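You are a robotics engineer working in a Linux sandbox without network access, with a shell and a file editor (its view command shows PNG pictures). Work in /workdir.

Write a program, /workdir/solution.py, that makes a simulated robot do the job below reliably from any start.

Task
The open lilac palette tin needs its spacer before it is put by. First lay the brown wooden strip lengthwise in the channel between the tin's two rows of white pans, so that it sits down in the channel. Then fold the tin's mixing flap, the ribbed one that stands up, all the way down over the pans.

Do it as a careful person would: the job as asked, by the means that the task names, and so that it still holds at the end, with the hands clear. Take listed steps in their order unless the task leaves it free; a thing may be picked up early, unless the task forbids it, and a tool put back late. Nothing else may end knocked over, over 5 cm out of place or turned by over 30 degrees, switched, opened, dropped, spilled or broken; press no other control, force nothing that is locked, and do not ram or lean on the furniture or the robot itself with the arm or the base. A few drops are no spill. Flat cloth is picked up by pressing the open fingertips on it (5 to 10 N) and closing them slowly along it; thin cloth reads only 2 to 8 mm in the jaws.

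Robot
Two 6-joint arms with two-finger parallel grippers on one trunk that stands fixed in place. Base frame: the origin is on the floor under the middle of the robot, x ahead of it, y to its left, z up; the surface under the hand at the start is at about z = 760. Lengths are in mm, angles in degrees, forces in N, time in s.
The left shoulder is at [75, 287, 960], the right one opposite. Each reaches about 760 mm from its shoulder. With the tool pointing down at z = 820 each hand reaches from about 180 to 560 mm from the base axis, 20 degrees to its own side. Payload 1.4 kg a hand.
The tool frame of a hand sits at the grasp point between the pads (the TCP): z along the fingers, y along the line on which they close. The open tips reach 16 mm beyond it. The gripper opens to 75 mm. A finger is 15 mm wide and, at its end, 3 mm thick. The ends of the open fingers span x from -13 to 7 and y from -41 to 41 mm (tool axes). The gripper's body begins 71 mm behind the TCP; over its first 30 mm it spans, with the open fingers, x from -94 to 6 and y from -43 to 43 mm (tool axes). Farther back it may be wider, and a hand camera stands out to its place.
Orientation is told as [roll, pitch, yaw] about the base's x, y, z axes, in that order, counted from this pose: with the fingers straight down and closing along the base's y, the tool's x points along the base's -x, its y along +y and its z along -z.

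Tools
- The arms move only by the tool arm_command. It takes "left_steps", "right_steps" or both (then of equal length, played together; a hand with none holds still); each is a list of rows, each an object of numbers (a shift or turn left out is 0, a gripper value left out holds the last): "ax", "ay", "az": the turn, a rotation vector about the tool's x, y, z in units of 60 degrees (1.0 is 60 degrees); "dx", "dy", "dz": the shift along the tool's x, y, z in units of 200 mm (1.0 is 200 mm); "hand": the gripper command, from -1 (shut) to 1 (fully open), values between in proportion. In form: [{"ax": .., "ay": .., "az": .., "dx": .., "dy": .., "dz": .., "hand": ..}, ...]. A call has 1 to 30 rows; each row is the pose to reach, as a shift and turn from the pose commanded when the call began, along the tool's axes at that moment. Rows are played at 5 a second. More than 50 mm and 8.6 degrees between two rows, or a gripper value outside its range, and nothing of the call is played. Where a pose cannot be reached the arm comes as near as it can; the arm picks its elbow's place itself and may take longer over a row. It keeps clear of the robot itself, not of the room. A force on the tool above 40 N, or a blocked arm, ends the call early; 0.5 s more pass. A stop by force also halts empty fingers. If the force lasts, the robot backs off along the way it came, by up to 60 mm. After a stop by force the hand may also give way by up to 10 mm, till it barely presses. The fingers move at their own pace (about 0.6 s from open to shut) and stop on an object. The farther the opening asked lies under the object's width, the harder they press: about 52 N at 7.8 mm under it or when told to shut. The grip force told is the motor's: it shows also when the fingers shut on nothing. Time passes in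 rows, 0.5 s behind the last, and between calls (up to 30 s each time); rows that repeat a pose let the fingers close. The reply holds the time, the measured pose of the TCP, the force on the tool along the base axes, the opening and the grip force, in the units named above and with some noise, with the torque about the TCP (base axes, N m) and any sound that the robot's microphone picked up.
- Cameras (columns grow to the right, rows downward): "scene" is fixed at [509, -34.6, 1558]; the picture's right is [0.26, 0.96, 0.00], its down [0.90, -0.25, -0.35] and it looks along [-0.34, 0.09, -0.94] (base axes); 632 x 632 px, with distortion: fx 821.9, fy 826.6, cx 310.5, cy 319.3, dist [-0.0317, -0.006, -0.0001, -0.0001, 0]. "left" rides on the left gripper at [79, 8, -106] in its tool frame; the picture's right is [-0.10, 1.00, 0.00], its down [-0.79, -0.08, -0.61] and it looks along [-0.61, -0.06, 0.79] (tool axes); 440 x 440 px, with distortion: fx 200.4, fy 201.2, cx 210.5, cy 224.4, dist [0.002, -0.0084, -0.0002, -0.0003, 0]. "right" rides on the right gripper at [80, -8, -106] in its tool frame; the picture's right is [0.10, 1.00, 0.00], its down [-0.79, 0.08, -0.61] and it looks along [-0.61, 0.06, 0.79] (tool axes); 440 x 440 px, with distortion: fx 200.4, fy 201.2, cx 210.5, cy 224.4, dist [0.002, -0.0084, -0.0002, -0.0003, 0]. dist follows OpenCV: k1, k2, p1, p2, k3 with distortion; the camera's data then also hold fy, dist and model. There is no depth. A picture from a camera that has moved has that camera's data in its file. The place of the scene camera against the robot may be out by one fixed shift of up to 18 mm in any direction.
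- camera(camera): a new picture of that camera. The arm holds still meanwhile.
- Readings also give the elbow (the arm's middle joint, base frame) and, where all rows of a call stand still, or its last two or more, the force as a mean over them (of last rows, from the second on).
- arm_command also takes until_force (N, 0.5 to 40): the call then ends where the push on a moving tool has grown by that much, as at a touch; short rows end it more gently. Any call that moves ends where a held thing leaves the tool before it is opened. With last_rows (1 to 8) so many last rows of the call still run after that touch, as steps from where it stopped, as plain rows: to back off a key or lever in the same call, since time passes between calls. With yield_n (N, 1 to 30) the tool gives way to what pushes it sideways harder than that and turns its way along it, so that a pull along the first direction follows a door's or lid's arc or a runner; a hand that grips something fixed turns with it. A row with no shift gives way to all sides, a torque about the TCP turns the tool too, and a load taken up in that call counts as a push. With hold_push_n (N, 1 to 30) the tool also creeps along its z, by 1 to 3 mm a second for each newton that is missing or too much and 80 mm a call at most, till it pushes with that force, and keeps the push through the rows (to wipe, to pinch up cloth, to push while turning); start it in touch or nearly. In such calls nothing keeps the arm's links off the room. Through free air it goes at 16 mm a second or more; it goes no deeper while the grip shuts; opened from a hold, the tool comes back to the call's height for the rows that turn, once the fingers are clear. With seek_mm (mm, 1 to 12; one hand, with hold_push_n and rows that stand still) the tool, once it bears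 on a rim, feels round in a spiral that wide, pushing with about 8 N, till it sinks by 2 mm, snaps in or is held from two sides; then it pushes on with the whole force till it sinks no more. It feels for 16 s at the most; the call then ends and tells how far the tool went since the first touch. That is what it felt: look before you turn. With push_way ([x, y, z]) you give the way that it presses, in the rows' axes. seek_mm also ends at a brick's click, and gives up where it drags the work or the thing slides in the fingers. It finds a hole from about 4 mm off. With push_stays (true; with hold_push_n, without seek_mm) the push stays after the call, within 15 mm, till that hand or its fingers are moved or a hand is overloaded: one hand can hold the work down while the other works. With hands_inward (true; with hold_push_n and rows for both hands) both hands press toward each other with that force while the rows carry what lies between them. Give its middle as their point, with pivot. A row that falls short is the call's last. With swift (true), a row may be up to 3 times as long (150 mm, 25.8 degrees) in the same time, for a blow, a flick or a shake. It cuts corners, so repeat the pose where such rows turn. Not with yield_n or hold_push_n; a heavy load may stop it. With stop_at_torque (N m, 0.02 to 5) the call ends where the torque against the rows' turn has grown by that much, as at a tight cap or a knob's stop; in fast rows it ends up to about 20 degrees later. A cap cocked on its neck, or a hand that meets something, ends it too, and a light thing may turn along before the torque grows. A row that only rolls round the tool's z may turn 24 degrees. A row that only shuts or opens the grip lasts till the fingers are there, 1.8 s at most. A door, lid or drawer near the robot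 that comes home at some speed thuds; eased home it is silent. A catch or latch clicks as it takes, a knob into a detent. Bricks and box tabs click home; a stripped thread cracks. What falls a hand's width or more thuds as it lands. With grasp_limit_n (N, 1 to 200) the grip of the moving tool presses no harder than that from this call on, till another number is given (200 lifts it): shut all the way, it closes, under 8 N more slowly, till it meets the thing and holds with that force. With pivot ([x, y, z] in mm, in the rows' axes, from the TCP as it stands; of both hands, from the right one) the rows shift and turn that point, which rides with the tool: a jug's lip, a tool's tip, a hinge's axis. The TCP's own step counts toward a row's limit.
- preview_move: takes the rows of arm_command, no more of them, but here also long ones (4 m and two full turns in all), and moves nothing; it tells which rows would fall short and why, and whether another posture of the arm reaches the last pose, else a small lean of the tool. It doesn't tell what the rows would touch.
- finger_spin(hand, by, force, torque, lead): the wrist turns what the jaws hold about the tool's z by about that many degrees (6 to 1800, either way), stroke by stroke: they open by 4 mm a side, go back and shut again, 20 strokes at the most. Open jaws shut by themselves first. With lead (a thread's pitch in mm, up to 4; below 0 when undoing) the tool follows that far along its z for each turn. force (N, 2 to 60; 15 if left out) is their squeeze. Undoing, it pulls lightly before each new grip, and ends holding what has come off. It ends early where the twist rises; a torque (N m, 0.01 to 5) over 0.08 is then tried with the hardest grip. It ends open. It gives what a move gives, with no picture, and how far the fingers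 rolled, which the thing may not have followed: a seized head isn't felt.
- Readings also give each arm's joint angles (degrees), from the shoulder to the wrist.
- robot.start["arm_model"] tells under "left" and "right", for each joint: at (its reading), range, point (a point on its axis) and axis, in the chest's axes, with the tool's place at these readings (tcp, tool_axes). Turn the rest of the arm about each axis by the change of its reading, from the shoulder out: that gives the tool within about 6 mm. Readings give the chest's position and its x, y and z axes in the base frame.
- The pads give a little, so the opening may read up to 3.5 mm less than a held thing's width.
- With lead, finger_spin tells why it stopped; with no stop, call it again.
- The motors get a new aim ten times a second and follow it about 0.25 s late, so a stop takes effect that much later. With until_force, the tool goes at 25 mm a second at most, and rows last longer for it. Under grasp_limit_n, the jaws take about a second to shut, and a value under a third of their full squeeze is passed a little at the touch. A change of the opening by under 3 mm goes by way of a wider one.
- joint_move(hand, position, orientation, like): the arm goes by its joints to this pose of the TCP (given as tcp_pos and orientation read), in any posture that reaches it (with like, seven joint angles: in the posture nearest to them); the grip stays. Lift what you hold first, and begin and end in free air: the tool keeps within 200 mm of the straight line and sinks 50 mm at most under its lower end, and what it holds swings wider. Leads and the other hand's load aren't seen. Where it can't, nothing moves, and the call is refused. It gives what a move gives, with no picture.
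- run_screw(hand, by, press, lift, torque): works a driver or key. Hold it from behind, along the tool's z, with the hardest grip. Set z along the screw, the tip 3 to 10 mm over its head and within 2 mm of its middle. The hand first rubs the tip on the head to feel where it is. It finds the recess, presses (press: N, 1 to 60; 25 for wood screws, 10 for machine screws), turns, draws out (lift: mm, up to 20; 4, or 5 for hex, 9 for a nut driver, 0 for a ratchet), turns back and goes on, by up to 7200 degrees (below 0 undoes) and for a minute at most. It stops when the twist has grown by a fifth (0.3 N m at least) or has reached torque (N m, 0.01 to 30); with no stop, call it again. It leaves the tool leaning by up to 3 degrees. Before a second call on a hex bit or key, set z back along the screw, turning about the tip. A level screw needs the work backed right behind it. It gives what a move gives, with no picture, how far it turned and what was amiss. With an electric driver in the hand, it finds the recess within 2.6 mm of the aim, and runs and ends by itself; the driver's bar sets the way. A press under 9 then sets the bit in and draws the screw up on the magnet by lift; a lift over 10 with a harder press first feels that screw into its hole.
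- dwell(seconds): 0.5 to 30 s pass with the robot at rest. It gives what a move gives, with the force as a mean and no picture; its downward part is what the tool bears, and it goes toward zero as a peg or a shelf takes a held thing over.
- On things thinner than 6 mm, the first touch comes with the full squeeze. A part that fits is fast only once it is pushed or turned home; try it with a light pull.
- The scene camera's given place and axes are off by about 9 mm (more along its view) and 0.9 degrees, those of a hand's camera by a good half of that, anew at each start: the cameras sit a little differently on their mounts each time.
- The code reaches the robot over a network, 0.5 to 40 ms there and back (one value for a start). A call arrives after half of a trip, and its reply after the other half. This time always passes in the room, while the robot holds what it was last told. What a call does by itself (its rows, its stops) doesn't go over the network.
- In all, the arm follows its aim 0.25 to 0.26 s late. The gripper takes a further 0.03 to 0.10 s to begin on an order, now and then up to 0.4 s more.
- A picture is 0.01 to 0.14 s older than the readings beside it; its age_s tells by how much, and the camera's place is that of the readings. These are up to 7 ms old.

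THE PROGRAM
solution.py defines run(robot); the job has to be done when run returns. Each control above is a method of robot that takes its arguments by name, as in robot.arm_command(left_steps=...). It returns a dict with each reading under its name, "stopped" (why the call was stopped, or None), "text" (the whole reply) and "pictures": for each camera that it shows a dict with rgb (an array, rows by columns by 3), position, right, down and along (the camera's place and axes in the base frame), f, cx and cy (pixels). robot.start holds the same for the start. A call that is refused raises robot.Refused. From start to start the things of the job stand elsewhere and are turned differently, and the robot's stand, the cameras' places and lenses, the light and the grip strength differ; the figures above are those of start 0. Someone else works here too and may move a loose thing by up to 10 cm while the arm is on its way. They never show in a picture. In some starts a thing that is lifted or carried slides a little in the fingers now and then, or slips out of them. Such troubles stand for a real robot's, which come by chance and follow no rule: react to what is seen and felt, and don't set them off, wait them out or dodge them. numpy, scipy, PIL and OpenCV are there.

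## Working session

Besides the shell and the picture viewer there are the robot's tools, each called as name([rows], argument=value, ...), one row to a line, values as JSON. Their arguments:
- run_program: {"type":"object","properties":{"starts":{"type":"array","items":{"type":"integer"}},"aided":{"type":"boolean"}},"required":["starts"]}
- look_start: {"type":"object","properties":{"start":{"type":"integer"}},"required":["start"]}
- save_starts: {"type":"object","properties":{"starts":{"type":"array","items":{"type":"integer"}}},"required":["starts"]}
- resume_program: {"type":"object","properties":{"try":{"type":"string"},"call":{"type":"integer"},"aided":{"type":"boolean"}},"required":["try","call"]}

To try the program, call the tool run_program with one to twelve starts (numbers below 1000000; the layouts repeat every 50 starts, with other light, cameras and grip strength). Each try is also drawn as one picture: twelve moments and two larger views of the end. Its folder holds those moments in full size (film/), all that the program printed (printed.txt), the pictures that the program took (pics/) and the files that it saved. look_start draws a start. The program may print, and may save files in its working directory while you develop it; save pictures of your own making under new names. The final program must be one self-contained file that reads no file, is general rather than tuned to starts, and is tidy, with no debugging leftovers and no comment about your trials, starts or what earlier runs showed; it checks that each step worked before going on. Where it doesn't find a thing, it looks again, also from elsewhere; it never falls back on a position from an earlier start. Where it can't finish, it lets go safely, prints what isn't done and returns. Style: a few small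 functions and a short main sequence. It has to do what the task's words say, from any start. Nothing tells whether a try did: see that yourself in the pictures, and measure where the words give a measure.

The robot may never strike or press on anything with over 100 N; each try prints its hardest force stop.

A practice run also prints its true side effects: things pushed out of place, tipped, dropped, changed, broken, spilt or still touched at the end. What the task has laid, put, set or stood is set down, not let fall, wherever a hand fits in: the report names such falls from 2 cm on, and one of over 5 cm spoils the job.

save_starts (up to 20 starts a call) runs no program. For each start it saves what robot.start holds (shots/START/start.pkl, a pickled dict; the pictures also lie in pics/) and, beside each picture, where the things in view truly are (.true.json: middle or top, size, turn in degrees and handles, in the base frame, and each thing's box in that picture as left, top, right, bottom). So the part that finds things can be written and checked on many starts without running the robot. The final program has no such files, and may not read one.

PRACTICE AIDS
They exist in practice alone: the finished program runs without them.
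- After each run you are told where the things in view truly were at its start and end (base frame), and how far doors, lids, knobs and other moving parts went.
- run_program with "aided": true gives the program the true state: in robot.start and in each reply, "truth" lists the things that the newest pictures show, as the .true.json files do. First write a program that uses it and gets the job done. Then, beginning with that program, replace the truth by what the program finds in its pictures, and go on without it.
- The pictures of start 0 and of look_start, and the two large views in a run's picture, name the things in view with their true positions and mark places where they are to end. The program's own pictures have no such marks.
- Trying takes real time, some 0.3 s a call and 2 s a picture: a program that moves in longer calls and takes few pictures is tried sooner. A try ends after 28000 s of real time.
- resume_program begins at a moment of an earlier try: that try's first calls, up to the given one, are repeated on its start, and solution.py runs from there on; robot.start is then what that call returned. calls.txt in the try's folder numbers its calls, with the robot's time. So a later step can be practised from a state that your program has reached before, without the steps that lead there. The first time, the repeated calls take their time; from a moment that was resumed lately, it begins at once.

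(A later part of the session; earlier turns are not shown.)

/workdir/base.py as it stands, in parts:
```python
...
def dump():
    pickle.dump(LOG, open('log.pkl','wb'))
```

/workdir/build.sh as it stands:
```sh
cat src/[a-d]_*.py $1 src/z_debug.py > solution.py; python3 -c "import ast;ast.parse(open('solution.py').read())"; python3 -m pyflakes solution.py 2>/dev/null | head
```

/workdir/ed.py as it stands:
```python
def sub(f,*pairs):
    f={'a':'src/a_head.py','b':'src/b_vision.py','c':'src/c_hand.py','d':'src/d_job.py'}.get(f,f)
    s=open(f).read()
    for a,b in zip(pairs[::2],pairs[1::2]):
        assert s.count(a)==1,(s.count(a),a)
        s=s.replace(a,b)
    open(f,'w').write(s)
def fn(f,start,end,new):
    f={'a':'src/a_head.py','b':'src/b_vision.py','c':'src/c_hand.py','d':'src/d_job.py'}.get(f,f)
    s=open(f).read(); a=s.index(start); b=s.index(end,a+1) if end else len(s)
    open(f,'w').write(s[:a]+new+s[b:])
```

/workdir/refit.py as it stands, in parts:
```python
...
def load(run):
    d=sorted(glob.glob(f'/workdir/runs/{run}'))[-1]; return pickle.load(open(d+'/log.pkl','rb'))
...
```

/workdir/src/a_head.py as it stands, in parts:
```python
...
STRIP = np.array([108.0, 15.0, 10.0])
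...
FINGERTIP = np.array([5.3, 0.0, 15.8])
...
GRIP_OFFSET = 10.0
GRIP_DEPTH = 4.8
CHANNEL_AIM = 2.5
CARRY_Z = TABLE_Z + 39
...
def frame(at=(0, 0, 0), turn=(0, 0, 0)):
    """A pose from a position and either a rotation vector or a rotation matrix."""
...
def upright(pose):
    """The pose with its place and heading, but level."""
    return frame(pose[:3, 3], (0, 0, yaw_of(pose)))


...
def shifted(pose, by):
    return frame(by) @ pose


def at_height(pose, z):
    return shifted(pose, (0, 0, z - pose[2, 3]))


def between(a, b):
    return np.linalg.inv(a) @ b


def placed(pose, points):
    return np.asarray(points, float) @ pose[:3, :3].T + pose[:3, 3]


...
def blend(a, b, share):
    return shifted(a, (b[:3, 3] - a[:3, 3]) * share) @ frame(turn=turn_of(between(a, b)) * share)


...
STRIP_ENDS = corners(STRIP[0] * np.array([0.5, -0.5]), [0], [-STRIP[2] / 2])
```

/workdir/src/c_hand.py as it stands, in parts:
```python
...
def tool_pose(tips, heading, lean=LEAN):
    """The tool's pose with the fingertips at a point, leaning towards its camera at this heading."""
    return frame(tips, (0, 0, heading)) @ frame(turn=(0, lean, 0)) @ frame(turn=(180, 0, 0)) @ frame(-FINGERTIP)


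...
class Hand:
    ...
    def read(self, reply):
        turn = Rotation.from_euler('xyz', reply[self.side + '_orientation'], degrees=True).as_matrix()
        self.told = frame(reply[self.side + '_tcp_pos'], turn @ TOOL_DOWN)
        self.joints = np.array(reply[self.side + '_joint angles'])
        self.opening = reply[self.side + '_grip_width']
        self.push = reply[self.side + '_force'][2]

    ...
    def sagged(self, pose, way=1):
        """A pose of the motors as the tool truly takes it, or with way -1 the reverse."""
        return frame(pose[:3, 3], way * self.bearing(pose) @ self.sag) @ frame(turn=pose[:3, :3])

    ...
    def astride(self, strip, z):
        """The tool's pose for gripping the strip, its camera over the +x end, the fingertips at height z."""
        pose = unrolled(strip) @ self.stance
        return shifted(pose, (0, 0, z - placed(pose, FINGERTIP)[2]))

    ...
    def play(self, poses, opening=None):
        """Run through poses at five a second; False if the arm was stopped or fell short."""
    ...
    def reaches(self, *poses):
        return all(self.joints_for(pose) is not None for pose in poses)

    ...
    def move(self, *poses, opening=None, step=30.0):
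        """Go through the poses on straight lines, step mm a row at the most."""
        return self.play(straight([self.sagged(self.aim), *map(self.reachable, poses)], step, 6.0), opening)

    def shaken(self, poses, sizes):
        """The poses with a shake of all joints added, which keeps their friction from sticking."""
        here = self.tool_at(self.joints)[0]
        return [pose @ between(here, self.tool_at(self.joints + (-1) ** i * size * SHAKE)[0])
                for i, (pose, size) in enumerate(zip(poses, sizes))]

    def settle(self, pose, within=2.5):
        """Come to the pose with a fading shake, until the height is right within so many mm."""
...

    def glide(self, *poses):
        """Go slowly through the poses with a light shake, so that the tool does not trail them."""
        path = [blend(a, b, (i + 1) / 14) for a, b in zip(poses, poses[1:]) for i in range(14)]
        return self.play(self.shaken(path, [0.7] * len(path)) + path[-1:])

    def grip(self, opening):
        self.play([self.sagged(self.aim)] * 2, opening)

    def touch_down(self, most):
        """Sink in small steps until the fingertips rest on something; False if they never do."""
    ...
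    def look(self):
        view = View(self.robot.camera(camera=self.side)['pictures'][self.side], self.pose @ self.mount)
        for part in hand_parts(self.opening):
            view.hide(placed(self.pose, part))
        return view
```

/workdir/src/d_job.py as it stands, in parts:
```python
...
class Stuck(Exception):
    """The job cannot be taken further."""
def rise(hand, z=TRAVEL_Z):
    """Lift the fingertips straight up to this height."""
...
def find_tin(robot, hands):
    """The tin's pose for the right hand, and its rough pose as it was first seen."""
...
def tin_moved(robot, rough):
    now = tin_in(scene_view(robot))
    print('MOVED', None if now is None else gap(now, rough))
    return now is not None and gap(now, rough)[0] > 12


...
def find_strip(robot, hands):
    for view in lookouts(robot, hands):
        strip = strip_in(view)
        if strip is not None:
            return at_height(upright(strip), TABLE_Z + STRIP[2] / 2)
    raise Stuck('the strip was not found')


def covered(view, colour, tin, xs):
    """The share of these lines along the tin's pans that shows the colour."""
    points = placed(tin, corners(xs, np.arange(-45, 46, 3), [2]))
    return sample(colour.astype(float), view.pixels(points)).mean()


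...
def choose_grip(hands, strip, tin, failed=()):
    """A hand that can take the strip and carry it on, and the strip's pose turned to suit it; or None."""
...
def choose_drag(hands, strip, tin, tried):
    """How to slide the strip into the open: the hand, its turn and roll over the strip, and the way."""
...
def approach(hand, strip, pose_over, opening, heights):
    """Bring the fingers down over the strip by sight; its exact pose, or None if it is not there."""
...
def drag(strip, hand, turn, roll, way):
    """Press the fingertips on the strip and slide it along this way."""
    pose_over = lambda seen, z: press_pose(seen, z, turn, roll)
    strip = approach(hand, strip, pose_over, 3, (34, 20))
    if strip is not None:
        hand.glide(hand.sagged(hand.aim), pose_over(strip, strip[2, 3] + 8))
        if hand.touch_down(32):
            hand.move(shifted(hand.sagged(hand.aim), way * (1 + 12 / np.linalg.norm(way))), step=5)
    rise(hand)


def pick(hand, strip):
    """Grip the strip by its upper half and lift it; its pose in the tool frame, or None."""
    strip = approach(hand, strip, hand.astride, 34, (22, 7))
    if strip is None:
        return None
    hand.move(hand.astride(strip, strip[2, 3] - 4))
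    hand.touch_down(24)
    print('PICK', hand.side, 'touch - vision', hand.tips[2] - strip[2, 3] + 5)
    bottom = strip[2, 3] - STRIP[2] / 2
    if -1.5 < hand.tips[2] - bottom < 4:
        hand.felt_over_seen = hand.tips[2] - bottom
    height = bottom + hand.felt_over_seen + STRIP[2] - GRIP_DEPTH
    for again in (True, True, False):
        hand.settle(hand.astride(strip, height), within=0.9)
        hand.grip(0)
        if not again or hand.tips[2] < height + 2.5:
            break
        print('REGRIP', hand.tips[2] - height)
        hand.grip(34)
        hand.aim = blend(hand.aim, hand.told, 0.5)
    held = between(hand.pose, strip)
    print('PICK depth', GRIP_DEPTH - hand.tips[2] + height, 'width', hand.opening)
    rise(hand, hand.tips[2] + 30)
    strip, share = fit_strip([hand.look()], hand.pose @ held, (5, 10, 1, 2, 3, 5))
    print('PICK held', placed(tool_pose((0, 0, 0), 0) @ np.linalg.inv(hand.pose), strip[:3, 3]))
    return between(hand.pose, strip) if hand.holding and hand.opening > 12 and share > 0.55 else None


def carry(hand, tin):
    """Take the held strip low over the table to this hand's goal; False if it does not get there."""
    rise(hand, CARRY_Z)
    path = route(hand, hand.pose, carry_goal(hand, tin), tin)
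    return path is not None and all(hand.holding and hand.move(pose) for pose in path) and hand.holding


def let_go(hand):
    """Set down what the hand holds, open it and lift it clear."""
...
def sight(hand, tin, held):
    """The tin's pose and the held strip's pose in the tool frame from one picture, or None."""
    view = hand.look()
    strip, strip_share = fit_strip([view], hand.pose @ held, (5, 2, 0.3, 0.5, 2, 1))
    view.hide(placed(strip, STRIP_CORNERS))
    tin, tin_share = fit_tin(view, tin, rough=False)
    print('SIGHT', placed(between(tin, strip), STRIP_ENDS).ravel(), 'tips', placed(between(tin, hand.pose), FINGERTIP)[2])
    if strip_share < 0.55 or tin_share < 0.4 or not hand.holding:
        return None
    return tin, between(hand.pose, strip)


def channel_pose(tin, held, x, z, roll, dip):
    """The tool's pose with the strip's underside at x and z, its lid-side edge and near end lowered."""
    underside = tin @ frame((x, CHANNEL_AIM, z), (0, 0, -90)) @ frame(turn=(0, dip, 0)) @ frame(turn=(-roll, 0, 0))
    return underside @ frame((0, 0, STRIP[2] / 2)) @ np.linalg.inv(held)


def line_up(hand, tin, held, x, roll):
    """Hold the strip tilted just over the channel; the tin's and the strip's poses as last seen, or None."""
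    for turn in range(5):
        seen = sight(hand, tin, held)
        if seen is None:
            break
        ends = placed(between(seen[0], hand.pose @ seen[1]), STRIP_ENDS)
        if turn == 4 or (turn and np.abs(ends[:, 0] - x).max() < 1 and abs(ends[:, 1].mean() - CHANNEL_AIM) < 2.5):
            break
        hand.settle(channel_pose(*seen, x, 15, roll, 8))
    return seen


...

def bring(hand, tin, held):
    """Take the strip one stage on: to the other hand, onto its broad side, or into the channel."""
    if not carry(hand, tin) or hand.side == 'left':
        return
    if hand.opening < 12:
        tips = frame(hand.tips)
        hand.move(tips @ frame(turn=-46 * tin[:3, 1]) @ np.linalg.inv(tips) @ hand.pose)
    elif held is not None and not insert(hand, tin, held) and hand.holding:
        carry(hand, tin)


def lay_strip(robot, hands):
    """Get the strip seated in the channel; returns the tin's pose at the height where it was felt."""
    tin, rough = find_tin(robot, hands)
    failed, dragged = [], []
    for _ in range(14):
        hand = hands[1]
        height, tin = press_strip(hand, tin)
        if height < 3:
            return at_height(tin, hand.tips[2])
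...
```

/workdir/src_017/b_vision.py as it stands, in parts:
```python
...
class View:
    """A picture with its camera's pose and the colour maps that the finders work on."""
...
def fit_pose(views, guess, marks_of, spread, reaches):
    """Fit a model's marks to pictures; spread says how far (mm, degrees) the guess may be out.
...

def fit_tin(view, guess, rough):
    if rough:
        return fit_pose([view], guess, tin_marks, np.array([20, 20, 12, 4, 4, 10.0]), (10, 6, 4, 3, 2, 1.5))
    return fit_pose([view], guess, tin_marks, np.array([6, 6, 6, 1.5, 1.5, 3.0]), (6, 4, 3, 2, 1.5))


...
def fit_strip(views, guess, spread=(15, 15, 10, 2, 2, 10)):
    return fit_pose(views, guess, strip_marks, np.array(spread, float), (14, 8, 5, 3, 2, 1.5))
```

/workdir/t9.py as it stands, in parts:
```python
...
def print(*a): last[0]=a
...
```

View /workdir/tmp/a.png

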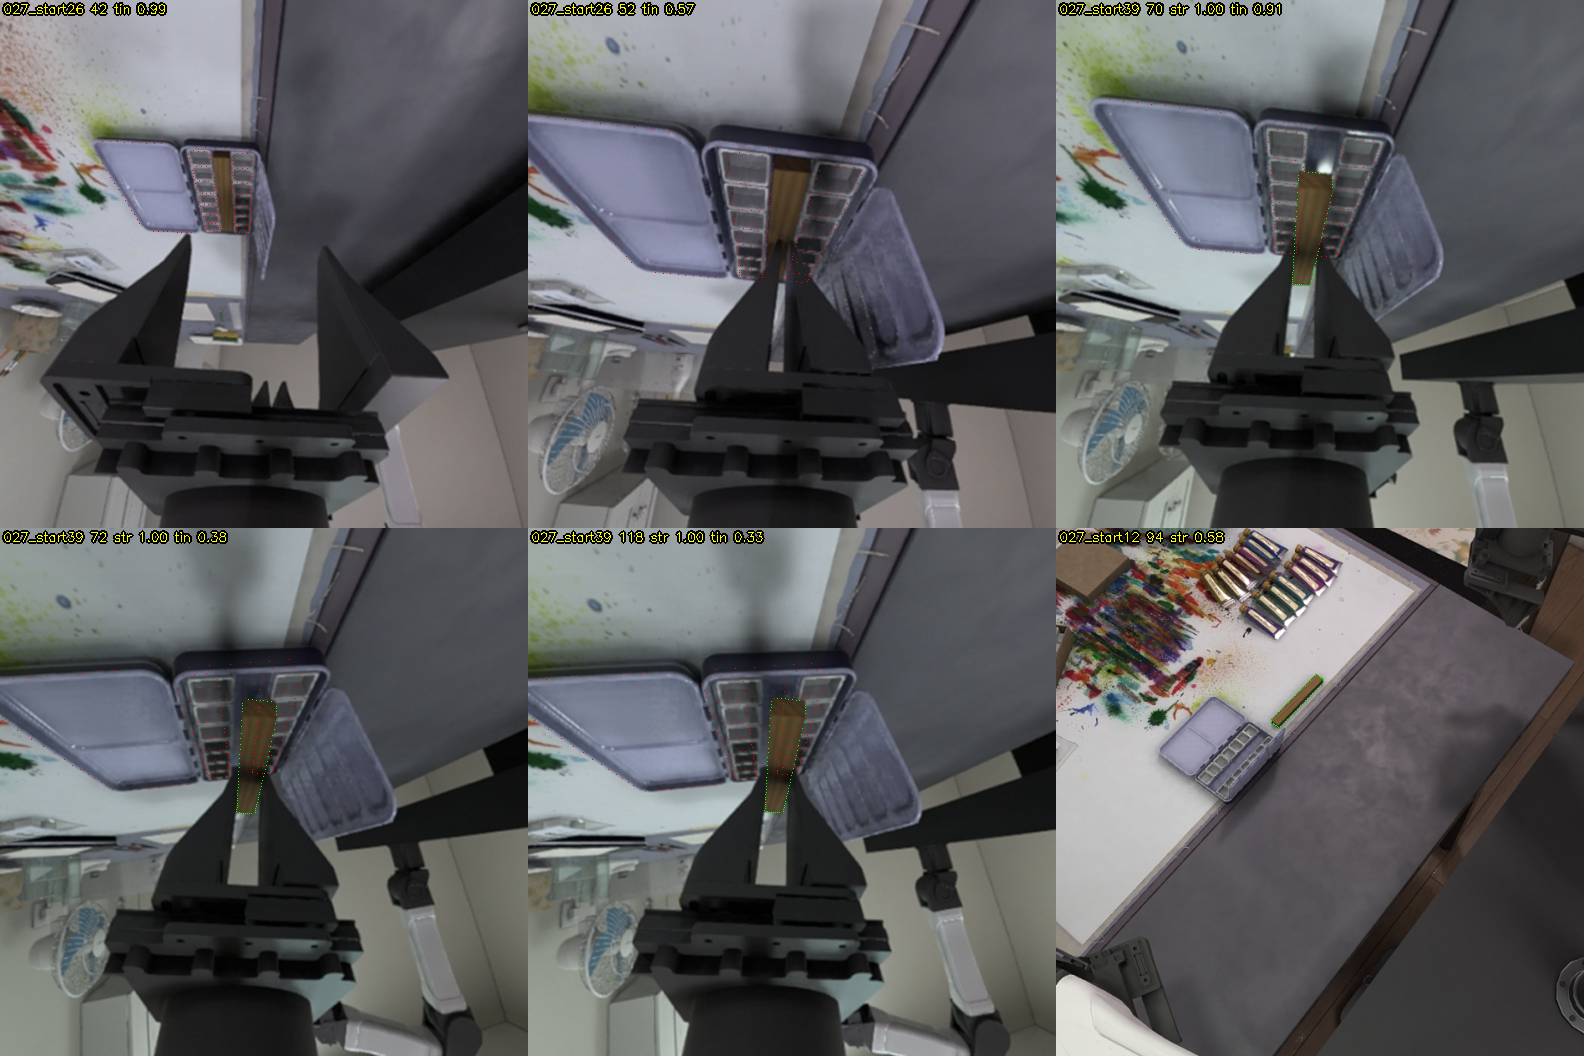

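```bash
cd /workdir && nproc && cat > t10.py <<'E'
import pickle,glob,sys,time,numpy as np
from multiprocessing import Pool
src=''.join(open(f).read() for f in sorted(glob.glob('src/[a-d]_*.py')))
exec(src)
def job(d):
    L,F=pickle.load(open(d+'/log.pkl','rb')); out=[]
    for f in F:
        if f['name']!='tin_marks' or len(f['reaches'])!=5: continue
        p=L[f['call']][2]['pictures'][f['camera']]
        v=View(p,f['cam']); v.clear=np.unpackbits(f['clear'])[:v.clear.size].reshape(v.clear.shape).astype(np.float32)
        g=f['guess']; res=[]
        t=time.process_time()
        sp=np.array([6,6,6,1.5,1.5,3.0])
        res.append(fit_pose([v],g,tin_marks,sp,(6,4,3,2,1.5)))
        dt=time.process_time()-t
        res.append(fit_pose([v],res[0][0],tin_marks,sp,(6,4,3,2,1.5)))
        res.append(fit_pose([v],g,tin_marks,sp,(14,10,6,4,3,2,1.5)))
        res.append(fit_pose([v],g,tin_marks,np.array([20,20,12,4,4,10.0]),(10,6,4,3,2,1.5)))
        for s in ((5,0,0),(-5,0,0),(0,5,0),(0,-5,0),(0,0,5),(0,0,-5)):
            res.append(fit_pose([v],g@frame(s),tin_marks,sp,(6,4,3,2,1.5)))
        out.append((d,f['call'],g,res,dt,L[f['call']][3]))
    return out
if __name__=='__main__':
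    ds=sorted(glob.glob('runs/02[1-7]*')+glob.glob('runs/018*'))
    with Pool() as P: R=sum(P.map(job,ds,1),[])
    pickle.dump(R,open('tmp/t10.pkl','wb')); print(len(R))
E
OMP_NUM_THREADS=1 timeout 3000 python3 t10.py
```

```text
2
Still running in the background as job /tmp/bash_jobs.1000/6ce0a55a7d7c (pid 5675).
```

```bash
cd /workdir && cat /tmp/bash_jobs.1000/6ce0a55a7d7c/std* ; python3 - <<'E'
import pickle,numpy as np
np.set_printoptions(precision=2,suppress=True,linewidth=200)
R=pickle.load(open('tmp/t10.pkl','rb'))
S=np.array([[s for p,s in r[3]] for r in R])
print('dt',np.mean([r[4] for r in R]))
for q in (0,1,5,25,50): print(q,np.percentile(S,q,axis=0),np.percentile(S.max(1),q).round(2))
for r,s in zip(R,S):
    if s[0]<0.75 or s.max()-s[0]>0.12:
        b=r[3][s.argmax()][0]
        print(r[0][5:],r[1],s,'d0',(np.linalg.inv(b)@r[3][0][0])[:3,3].round(1),'guess',(np.linalg.inv(b)@r[2])[:3,3].round(1))
E
```

```text
2
364
dt 0.3309175385329677
0 [0.33 0.42 0.82 0.51 0.32 0.23 0.4  0.37 0.33 0.29] 0.84
1 [0.44 0.46 0.84 0.83 0.39 0.3  0.45 0.4  0.45 0.31] 0.87
5 [0.67 0.86 0.87 0.87 0.42 0.45 0.67 0.55 0.58 0.39] 0.89
25 [0.91 0.91 0.92 0.91 0.56 0.65 0.9  0.69 0.9  0.6 ] 0.93
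50 [0.94 0.94 0.94 0.94 0.9  0.9  0.94 0.91 0.93 0.86] 0.96
018_start3 68 [0.63 0.96 0.97 0.96 0.62 0.88 0.97 0.55 0.96 0.38] d0 [-0.1 -3.6  0.3] guess [-0.8  1.8 -7.8]
025_start21 36 [0.68 0.96 0.97 0.97 0.36 0.96 0.97 0.98 0.97 0.42] d0 [-0.1 -3.2  0.1] guess [ 0.7  0.3 -8.6]
025_start23 72 [0.66 0.97 0.96 0.97 0.61 0.97 0.96 0.97 0.97 0.59] d0 [ 0.2 -3.1  0.4] guess [ 3.3 -1.5 -4.7]
025_start23 74 [0.69 0.95 0.96 0.96 0.55 0.94 0.96 0.94 0.95 0.59] d0 [ 0.3 -2.8  0.4] guess [ 2.6 -1.1 -4.7]
025_start23 76 [0.53 0.58 0.99 0.99 0.97 0.52 0.97 0.56 0.61 0.57] d0 [ 0.4 -1.7  0.2] guess [-1.2 -4.7  1.3]
025_start23 123 [0.67 0.9  0.88 0.91 0.42 0.68 0.9  0.88 0.89 0.46] d0 [-0.  -3.6  0.1] guess [ 2.4 -1.  -6. ]
025_start23 125 [0.71 0.9  0.89 0.89 0.48 0.74 0.89 0.89 0.89 0.61] d0 [ 0.  -3.4  0.3] guess [ 2.3 -0.4 -6. ]
025_start23 127 [0.71 0.91 0.9  0.91 0.58 0.7  0.9  0.91 0.92 0.52] d0 [ 0.1 -4.   0.6] guess [ 2.3 -0.8 -5.6]
025_start24 72 [0.7  0.93 0.93 0.95 0.54 0.66 0.94 0.94 0.93 0.67] d0 [-0.  -3.1  0.3] guess [ 4.6 -1.6 -4.2]
025_start24 74 [0.66 0.97 0.97 0.97 0.54 0.97 0.97 0.97 0.97 0.51] d0 [-0.1 -3.4  0.1] guess [ 4.4 -0.8 -4.8]
026_start12 63 [0.65 0.92 0.92 0.92 0.66 0.39 0.92 0.65 0.94 0.3 ] d0 [-0.1 -3.3  0.4] guess [-0.3 -1.3 -7.4]
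026_start29 32 [0.68 0.94 0.94 0.94 0.32 0.94 0.93 0.68 0.94 0.92] d0 [-0.1 -2.7  0.5] guess [ 0.1  0.6 -6.9]
027_start26 52 [0.57 0.87 0.85 0.84 0.86 0.43 0.89 0.85 0.83 0.3 ] d0 [-1.2  3.2 -2.6] guess [-4.5  2.3 -4.3]
027_start39 72 [0.38 0.98 0.98 0.98 0.52 0.98 0.4  0.41 0.51 0.42] d0 [ 2.9 -1.5 -0.8] guess [ 5.5  1.3 -5. ]
027_start39 118 [0.33 0.46 0.99 0.99 0.58 0.99 0.46 0.39 0.62 0.46] d0 [ 4.5  1.  -2.6] guess [ 5.3  1.3 -4.5]
027_start39 166 [0.41 0.42 0.97 0.97 0.54 0.97 0.44 0.38 0.59 0.38] d0 [ 5.2  3.1 -4.1] guess [ 5.   1.9 -5. ]
027_start39 168 [0.58 0.46 0.97 0.51 0.43 0.96 0.47 0.58 0.4  0.44] d0 [ 5.4  5.1 -2.9] guess [ 6.7  0.9 -4.9]
027_start39 170 [0.55 0.63 0.97 0.97 0.39 0.98 0.44 0.56 0.58 0.39] d0 [ 5.8  3.9 -2.1] guess [ 6.4  0.8 -5.5]
027_start39 172 [0.63 0.63 0.94 0.94 0.37 0.91 0.65 0.63 0.61 0.64] d0 [ 4.1 -0.   0.4] guess [ 4.1  1.7 -0.8]
027_start39 174 [0.46 0.46 0.82 0.83 0.42 0.83 0.85 0.54 0.53 0.48] d0 [ 3.4 -2.7  0. ] guess [ 4.2  0.2 -0.3]
027_start39 177 [0.52 0.86 0.83 0.83 0.5  0.83 0.59 0.58 0.6  0.43] d0 [ 2.5 -0.8  0.8] guess [ 5.6  1.2 -0.2]
027_start39 179 [0.6  0.88 0.86 0.87 0.42 0.87 0.88 0.86 0.88 0.45] d0 [ 1.4 -1.3  0.9] guess [ 4.9  1.6 -0.3]
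027_start39 181 [0.42 0.46 0.88 0.89 0.41 0.9  0.41 0.46 0.91 0.4 ] d0 [ 3.1 -2.8 -0.5] guess [ 5.2  1.2 -0.3]
027_start39 183 [0.53 0.87 0.87 0.9  0.41 0.87 0.45 0.55 0.89 0.47] d0 [ 3.5 -0.2  0.6] guess [ 5.6  1.9 -0.4]
027_start4 72 [0.61 0.93 0.92 0.92 0.44 0.93 0.94 0.72 0.93 0.7 ] d0 [ 0.9 -1.4  0.7] guess [ 3.8  1.7 -3.1]
```

```bash
cd /workdir && python3 - <<'E'
import pickle,numpy as np,re,glob
exec(open('src/a_head.py').read())
R=pickle.load(open('tmp/t10.pkl','rb'))
o=[]
for d,c,g,res,dt,st in R:
    if st['opening']>7: continue
    t=open(d+'/trace.txt').read(); m=re.search(r'\[%d\] picture.*\n.*\nTOP.*less ([-\d.]+)'%c,t)
    if not m: continue
    tips=placed(st['pose'],FINGERTIP); l=placed(np.linalg.inv(res[2][0]),tips)
    o.append((l[0],l[2],tips[2]-res[2][0][2,3],float(m[1]),res[2][1]))
o=np.array(o); np.set_printoptions(precision=1,suppress=True,linewidth=200)
print(np.sort(o[:,0])); print(np.sort(o[:,1])); print(np.sort(o[:,2]-o[:,3])); print(np.sort(o[:,1]-o[:,3])); print(np.corrcoef(o[:,1],o[:,3])[0,1], o[:,1].std(), (o[:,1]-o[:,3]).std(), np.polyfit(o[:,3],o[:,1],1))
E
grep -n "ledge\|channel" /workdir/*.md 2>/dev/null | head; python3 - <<'E'
import json
t=json.load(open('/workdir/shots/0/pics/000_scene.true.json')) 
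t=t if isinstance(t,list) else t.get('things',t)
seen=set()
for x in t:
    if x['name'] in ('pan rack channel','pan rack','half pan','wooden strip','palette tin','mixing flap') and x['name'] not in seen: seen.add(x['name']); print({k:v for k,v in x.items() if k not in('box',)})
E
```

```text
[-2.6 -0.9 -0.8 -0.3  0.2  0.4  0.5  0.6  1.   1.1  1.2  1.2  1.2  1.3  1.3  1.5  1.5  1.8  2.1  2.1  2.1  2.1  2.3  2.3  2.5  2.8  2.8  2.9  3.2  3.2  3.4  3.5  3.5  3.6  4.1  4.2  4.2  4.4  4.5
  4.6  6.   6.1  6.5  6.6  6.9  7.2]
[1.7 1.8 2.  2.2 2.3 2.3 2.3 2.4 2.4 2.4 2.5 2.5 2.5 2.5 2.5 2.5 2.6 2.6 2.6 2.6 2.7 2.7 2.7 2.7 2.8 2.8 2.8 2.8 2.9 3.  3.  3.  3.  3.  3.  3.1 3.1 3.1 3.1 3.2 3.2 3.2 3.5 3.5 3.7 3.8]
[-0.6 -0.3 -0.3 -0.1  0.1  0.2  0.2  0.3  0.4  0.4  0.4  0.4  0.4  0.5  0.5  0.6  0.6  0.6  0.7  0.7  0.8  0.9  1.   1.2  1.2  1.2  1.2  1.2  1.2  1.2  1.3  1.3  1.3  1.3  1.3  1.3  1.3  1.3  1.4
  1.5  1.5  1.5  1.6  1.6  1.8  2. ]
[-0.6 -0.4 -0.3 -0.   0.1  0.1  0.2  0.3  0.3  0.3  0.3  0.4  0.4  0.5  0.5  0.5  0.6  0.6  0.7  0.7  0.8  0.9  1.   1.1  1.2  1.2  1.2  1.2  1.2  1.2  1.2  1.2  1.2  1.2  1.3  1.3  1.3  1.3  1.5
  1.5  1.5  1.5  1.6  1.6  1.8  2. ]
0.582024030811452 0.4424767438295757 0.5972687465309019 [0.4 2.1]
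{'name': 'wooden strip', 'centre': [343.0, 111.0, 766.0], 'size': [108.0, 15.0, 10.0], 'yaw': -154.0, 'tilt': 0, 'foot_top_z': [760.0, 771.0]}
{'name': 'pan rack channel', 'top': [409.0, -55.0, 765.0], 'size': [116.0, 16.0], 'yaw': -90.0}
{'name': 'mixing flap', 'centre': [369.0, -55.0, 809.0], 'handles': [[363.0, -55.0, 839.0]], 'moves': 'turns', 'axis': [0.0, -1.0, 0.0], 'pivot': [375.0, -55.0, 776.0], 'now': 100.0, 'shut_open': [0.0, 184.0]}
{'name': 'half pan', 'centre': [390.0, -105.0, 770.0], 'size': [16.0, 19.0, 10.0], 'yaw': -90.0, 'tilt': 0, 'foot_top_z': [765.0, 775.0]}
```

```bash
cd /workdir && sed -n '/^ROLL/,/\[62\]/p' runs/027_start12/trace.txt | grep -v "fit " | cut -c1-130 | sed 's/, None, None, 100.[0-9])\]//; s/picture right//' | head -64
```

```text
ROLL 10
   [29]  [([506.0, -4.0, 797.0], 90.0, 1, None), ([469.0, -5.0, 809.0]
SIGHT [ -3.1 -51.6  16.6  -2.8  56.4  17.1] tips 24.464993444652524
   [30] r 59.8 [509.3, -7.0, 811.0] [9.9, -37.1, 88.9] F [-3.5, -1.4, -0.7] w 13.7  
   [31] r 65.2 [513.4, -5.2, 819.0] [8.4, -37.7, 89.9] F [1.7, -0.7, 0.4] w 13.7  
   [32] r 70.6 [510.8, -5.8, 815.7] [9.1, -37.5, 89.4] F [1.8, 0.6, 0.8] w 13.7  
SETTLED 3 0.19807403867082485
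   [33]  [([506.0, -5.0, 795.0], 91.0, 13, None), ([469.0, -5.0, 809.0]
SIGHT [ -3.4 -51.3   7.8  -4.8  55.6  22.9] tips 21.266339597442673
   [34] r 77.0 [512.4, -5.9, 815.3] [8.8, -37.7, 88.7] F [-3.9, -1.5, -1.0] w 13.7  
   [35]  [([508.0, -5.0, 795.0], 90.0, 13, None), ([469.0, -5.0, 809.0]
SIGHT [ -2.  -50.8   7.6  -2.   56.1  23. ] tips 21.177337171040286
   [36] r 84.8 [514.7, -3.5, 804.4] [3.0, -36.5, 91.0] F [-2.2, -1.4, 2.1] w 13.7  
   [37]  [([513.0, -3.0, 784.0], 90.0, 8, None), ([469.0, -5.0, 809.0]
SIGHT [  0.7 -49.7  -2.2   2.4  57.6   9.4] tips 9.924562119260251
   [38] r 89.8 [514.6, -3.3, 813.7] [3.1, -36.5, 91.0] F [6.8, 1.8, -0.5] w 13.7  
   [39]  [([512.0, -3.0, 792.0], 90.0, 8, None), ([470.0, -5.0, 809.0]
SIGHT [  0.4 -49.7   6.1   2.2  57.7  17.6] tips 18.21739501904884
   [40] r 97.0 [514.1, -4.8, 820.6] [8.6, -38.4, 89.7] F [4.0, 1.6, 0.1] w 13.7  
   [41] r 102.4 [509.4, -6.5, 809.6] [9.9, -37.7, 88.6] F [-1.5, -1.0, -1.1] w 13.7  
   [42] r 107.8 [513.9, -4.6, 818.6] [8.5, -38.4, 89.8] F [4.6, 1.1, 0.4] w 13.7  
   [43] r 113.1 [515.3, -4.4, 823.0] [8.5, -38.7, 89.7] F [1.9, 1.0, -0.5] w 13.7  
   [44] r 118.5 [510.7, -6.7, 808.3] [9.7, -37.8, 88.9] F [5.2, 1.7, -0.8] w 13.7  
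   [45] r 123.9 [511.3, -6.5, 813.1] [9.4, -37.9, 89.2] F [1.5, 1.4, -1.0] w 13.7  
SETTLED 6 2.878644090668672
   [46]  [([506.0, -6.0, 793.0], 91.0, 13, None), ([470.0, -5.0, 809.0]
SIGHT [ -5.5 -52.2   5.5  -5.6  54.8  20.2] tips 18.753839524564523
   [47] r 130.6 [513.1, -5.0, 816.4] [9.3, -37.8, 89.3] F [11.1, 3.7, -0.9] w 13.7  
   [48]  [([508.0, -5.0, 796.0], 91.0, 13, None), ([470.0, -5.0, 809.0]
SIGHT [ -3.6 -51.5   8.9  -3.6  55.5  23.5] tips 22.112750459289657
   [49] r 138.3 [517.6, -1.2, 807.3] [3.1, -37.3, 91.8] F [-11.7, -5.3, 0.4] w 13.7  
   [50]  [([515.0, 0.0, 787.0], 91.0, 9, None), ([470.0, -5.0, 809.0]
SIGHT [  4.7 -46.6   0.6   4.1  60.7  12.8] tips 12.937387417858906
   [51] r 142.7 [514.9, -1.6, 816.7] [3.6, -37.4, 91.7] F [-8.7, -4.7, -2.8] w 13.7  
   [52]  [([513.0, -1.0, 795.0], 91.0, 9, None), ([470.0, -5.0, 809.0]
SIGHT [  2.9 -47.6   8.8   2.   59.6  21.8] tips 21.45131013385248
   [53] r 149.5 [514.5, -3.7, 823.6] [7.4, -38.9, 89.9] F [2.6, 0.9, 0.9] w 13.7  
   [54] r 154.9 [511.4, -6.5, 813.6] [9.0, -38.1, 88.7] F [-3.9, -0.5, 0.1] w 13.7  
SETTLED 2 2.1375289560777446
   [55]  [([507.0, -5.0, 793.0], 90.0, 13, None), ([470.0, -5.0, 809.0]
SIGHT [ -3.8 -51.5   6.6  -4.   55.5  21.1] tips 19.676698942002805
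   [56] r 161.4 [511.8, -8.0, 810.3] [9.1, -38.1, 88.1] F [-11.7, -5.0, -1.0] w 13.7  
   [57] r 166.8 [514.6, -3.9, 817.5] [8.0, -38.6, 89.1] F [2.5, 1.2, 0.2] w 13.7  
   [58] r 172.2 [515.0, -6.4, 813.5] [8.3, -38.5, 89.1] F [10.7, 4.3, -0.4] w 13.7  
SETTLED 3 1.2601817567311855
   [59]  [([510.0, -5.0, 793.0], 91.0, 13, None), ([470.0, -5.0, 809.0]
SIGHT [  0.5 -50.8   5.8  -0.3  56.   21.4] tips 19.29669979560145
   [60] r 178.4 [511.2, -6.0, 811.5] [8.5, -38.2, 88.7] F [-7.5, -3.4, -0.8] w 13.7  
   [61] r 183.8 [512.5, -8.0, 811.7] [8.3, -38.0, 88.9] F [2.0, 1.2, -0.7] w 13.7  
   [62] r 189.4 [512.8, -6.1, 817.3] [8.2, -38.3, 88.6] F [-9.2, -5.2, -1.5] w 13.7  
ROLL 11
   [113]  [([508.0, -7.0, 800.0], 91.0, 0, None), ([470.0, -5.0, 809.0]
SIGHT [ -1.3 -52.9  19.1  -2.3  55.1  19.2] tips 27.337370266870774
   [114] r 285.6 [510.4, -5.3, 808.8] [10.6, -37.2, 88.3] F [-1.7, -1.1, -0.5] w 13.8  
   [115] r 291.0 [512.4, -4.0, 818.0] [9.7, -37.6, 88.8] F [5.7, 2.0, -0.5] w 13.8  
   [116] r 296.4 [512.5, -2.2, 816.5] [9.4, -37.8, 89.1] F [13.3, 4.9, -0.4] w 13.8  
SETTLED 3 1.048790611327604
   [117]  [([507.0, -5.0, 796.0], 91.0, 14, None), ([470.0, -5.0, 809.0]
SIGHT [ -3.2 -48.9   8.3  -4.5  57.9  24.3] tips 22.72665847049424
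   [118] r 302.4 [513.3, -5.3, 812.4] [9.9, -37.2, 87.8] F [-1.8, -1.2, -1.3] w 13.8  
   [119] r 307.7 [515.2, -4.3, 817.8] [9.0, -37.5, 88.6] F [3.5, 1.7, 0.2] w 13.8  
SETTLED 2 2.4823299052527545
   [120]  [([510.0, -6.0, 798.0], 90.0, 14, None), ([470.0, -5.0, 809.0]
SIGHT [ -1.7 -50.9   9.3  -1.7  56.   24.6] tips 23.419958844613216
```

```bash
cd /workdir && cp -r src src_027 && python3 - <<'E'
from ed import *
fn('b','def fit_tin(','\n\n# ----','''def fit_tin(view, guess, rough):
    if rough:
        return fit_pose([view], guess, tin_marks, np.array([20, 20, 12, 4, 4, 10.0]), (10, 6, 4, 3, 2, 1.5))
    return fit_pose([view], guess, tin_marks, np.array([6, 6, 6, 1.5, 1.5, 3.0]), (14, 10, 6, 4, 3, 2, 1.5))
''')
fn('c','    def glide(','    def grip(','''    def glide(self, pose):
        """Go slowly to the pose with a light shake, so that the tool does not trail."""
        path = [blend(self.sagged(self.aim), pose, (i + 1) / 14) for i in range(14)]
        return self.play(self.shaken(path, [0.7] * len(path)) + [pose])

''')
sub('d',"hand.glide(hand.sagged(hand.aim), pose_over(strip, strip[2, 3] + 8))","hand.glide(pose_over(strip, strip[2, 3] + 8))")
fn('d','def pick(','def carry(','''def close_on(hand, strip, height):
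    """Shut the fingers with their tips at this height; they open again if they catch more than the strip."""
    for _ in range(3):
        hand.settle(hand.astride(strip, height), within=0.9)
        hand.grip(0)
        print('PICK depth', GRIP_DEPTH - hand.tips[2] + height, 'width', hand.opening)
        if hand.opening > STRIP[1] + 0.5:
            height += 2
        elif hand.holding and hand.tips[2] < height + 2.5:
            return True
        hand.grip(34)
        hand.aim = blend(hand.aim, hand.told, 0.5)
    return False


def pick(hand, strip):
    """Grip the strip by its upper half and lift it; its pose in the tool frame, or None."""
    strip = approach(hand, strip, hand.astride, 34, (22, 7))
    if strip is None:
        return None
    hand.move(hand.astride(strip, strip[2, 3] - 4))
    hand.touch_down(24)
    print('PICK', hand.side, 'touch - vision', hand.tips[2] - strip[2, 3] + 5)
    bottom = strip[2, 3] - STRIP[2] / 2
    if -1.5 < hand.tips[2] - bottom < 4.5:
        hand.felt_over_seen = hand.tips[2] - bottom
    if not close_on(hand, strip, bottom + hand.felt_over_seen + STRIP[2] - GRIP_DEPTH):
        return None
    held = between(hand.pose, strip)
    rise(hand, hand.tips[2] + 30)
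    strip, share = fit_strip([hand.look()], hand.pose @ held, (5, 10, 1, 2, 3, 5))
    print('PICK held', placed(tool_pose((0, 0, 0), 0) @ np.linalg.inv(hand.pose), strip[:3, 3]))
    return between(hand.pose, strip) if hand.holding and hand.opening > 12 and share > 0.55 else None


''')
sub('d',"if strip_share < 0.55 or tin_share < 0.4 or not hand.holding:","if min(strip_share, tin_share) < 0.6 or not hand.holding:")
fn('d','def line_up(','def bring(','''def ends_of(hand, tin, held):
    """The ends of the held strip's underside in the tin frame, the near one first."""
    return placed(between(tin, hand.pose @ held), STRIP_ENDS)


def line_up(hand, seen, x, roll):
    """Hold the strip tilted just over the channel; what the last picture showed, or None."""
    for _ in range(4):
        hand.settle(channel_pose(*seen, x, 15, roll, 8))
        seen = sight(hand, *seen)
        if seen is None:
            break
        ends = ends_of(hand, *seen)
        if np.abs(ends[:, 0] - x).max() < 1 and abs(ends[:, 1].mean() - CHANNEL_AIM) < 2.5:
            break
    return seen


def dip_corner(hand, seen, x, roll):
    """Let the strip's lowest corner down between the walls; what the last picture showed, or None."""
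    for _ in range(3):
        hand.glide(channel_pose(*seen, x, 1.5, roll, 8))
        seen = sight(hand, *seen)
        if seen is None or np.all(ends_of(hand, *seen)[0, ::2] < (-0.6, 0)):
            break
        hand.aim = hand.told
    return seen


def slide_in(hand, seen, x, roll):
    """Slide the dipped corner against the lid-side wall, where the near end sinks in."""
    hand.glide(channel_pose(*seen, 4, -6, roll / 2, 6))
    return sight(hand, *seen)


def insert(hand, tin, held):
    """Lay the held strip in the channel, near end first, and open the fingers; False if it does not go in."""
    hand.move(hand.astride(tin @ frame(turn=(0, 0, -90)), max(CARRY_Z, tin[2, 3] + 24)))
    roll = next((r for r in range(12, 0, -1) if hand.reaches(channel_pose(tin, held, 0, 15, r, 8))), 0)
    print('ROLL', roll)
    seen = sight(hand, tin, held)
    for x in (-2.3, -3.2, -1.5, -2.3):
        for stage in (line_up, dip_corner, slide_in):
            print(stage.__name__[0].upper())
            seen = seen and stage(hand, seen, x, roll)
        if seen is None:
            return False
        if ends_of(hand, *seen)[0, 2] < -5:
            hand.glide(channel_pose(*seen, 0.5, -8.5, 0, 0.5))
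            sight(hand, *seen)
            hand.grip(19)
            return True
        hand.glide(shifted(hand.pose, (0, 0, 12)))
    return False


def press_home(hand, tin):
    """Press on a strip that lies along the channel; the tin's pose as felt if it sits down in it, or None."""
    view = hand.look()
    print('WOOD', covered(view, view.wood, tin, [0]))
    if covered(view, view.wood, tin, [0]) < 0.7:
        return None
    hand.move(tin @ tool_pose((-3, -GRIP_OFFSET, 60), -90), opening=5)
    hand.settle(tin @ tool_pose((-3, -GRIP_OFFSET, 20), -90))
    hand.touch_down(40)
    for rub in (-5, 10, -5, 0):
        seen, share = fit_tin(hand.look(), tin, rough=False)
        print('TOP', placed(np.linalg.inv(seen), hand.tips), 'less', 0.0, 'by survey', placed(np.linalg.inv(tin), hand.tips))
        if share > 0.7 and hand.tips[2] - seen[2, 3] < 5:
            return at_height(upright(seen), hand.tips[2])
        hand.glide(shifted(hand.sagged(hand.aim), tin[:3, :3] @ (rub, 0, -1.5)))
    return None


''')
fn('d','def lay_strip(','\n\n# -----','''def fetch(robot, hands, tin, rough, failed, dragged):
    """Look for the strip and make one move with it; failed grips and earlier drags are not repeated."""
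    strip = tin @ between(rough, find_strip(robot, hands))
    grip = choose_grip(hands, strip, tin, failed)
    if grip is None:
        slide = choose_drag(hands, strip, tin, dragged)
        dragged.append((strip, slide[-1]))
        drag(strip, *slide)
        return
    hand, held = grip[0], pick(*grip)
    if not hand.holding:
        failed.append(grip)
    elif not tin_moved(robot, rough):
        bring(hand, tin, held)
    let_go(hand)


def lay_strip(robot, hands):
    """Get the strip seated in the channel; returns the tin's pose at the height where it was felt."""
    failed, dragged = [], []
    for _ in range(15):
        tin, rough = find_tin(robot, hands)
        felt = press_home(hands[1], tin)
        if felt is not None:
            return felt
        fetch(robot, hands, tin, rough, failed, dragged)
    raise Stuck('the strip would not go into the channel')
''')
E
sh build.sh
```

```text
(no output)
```

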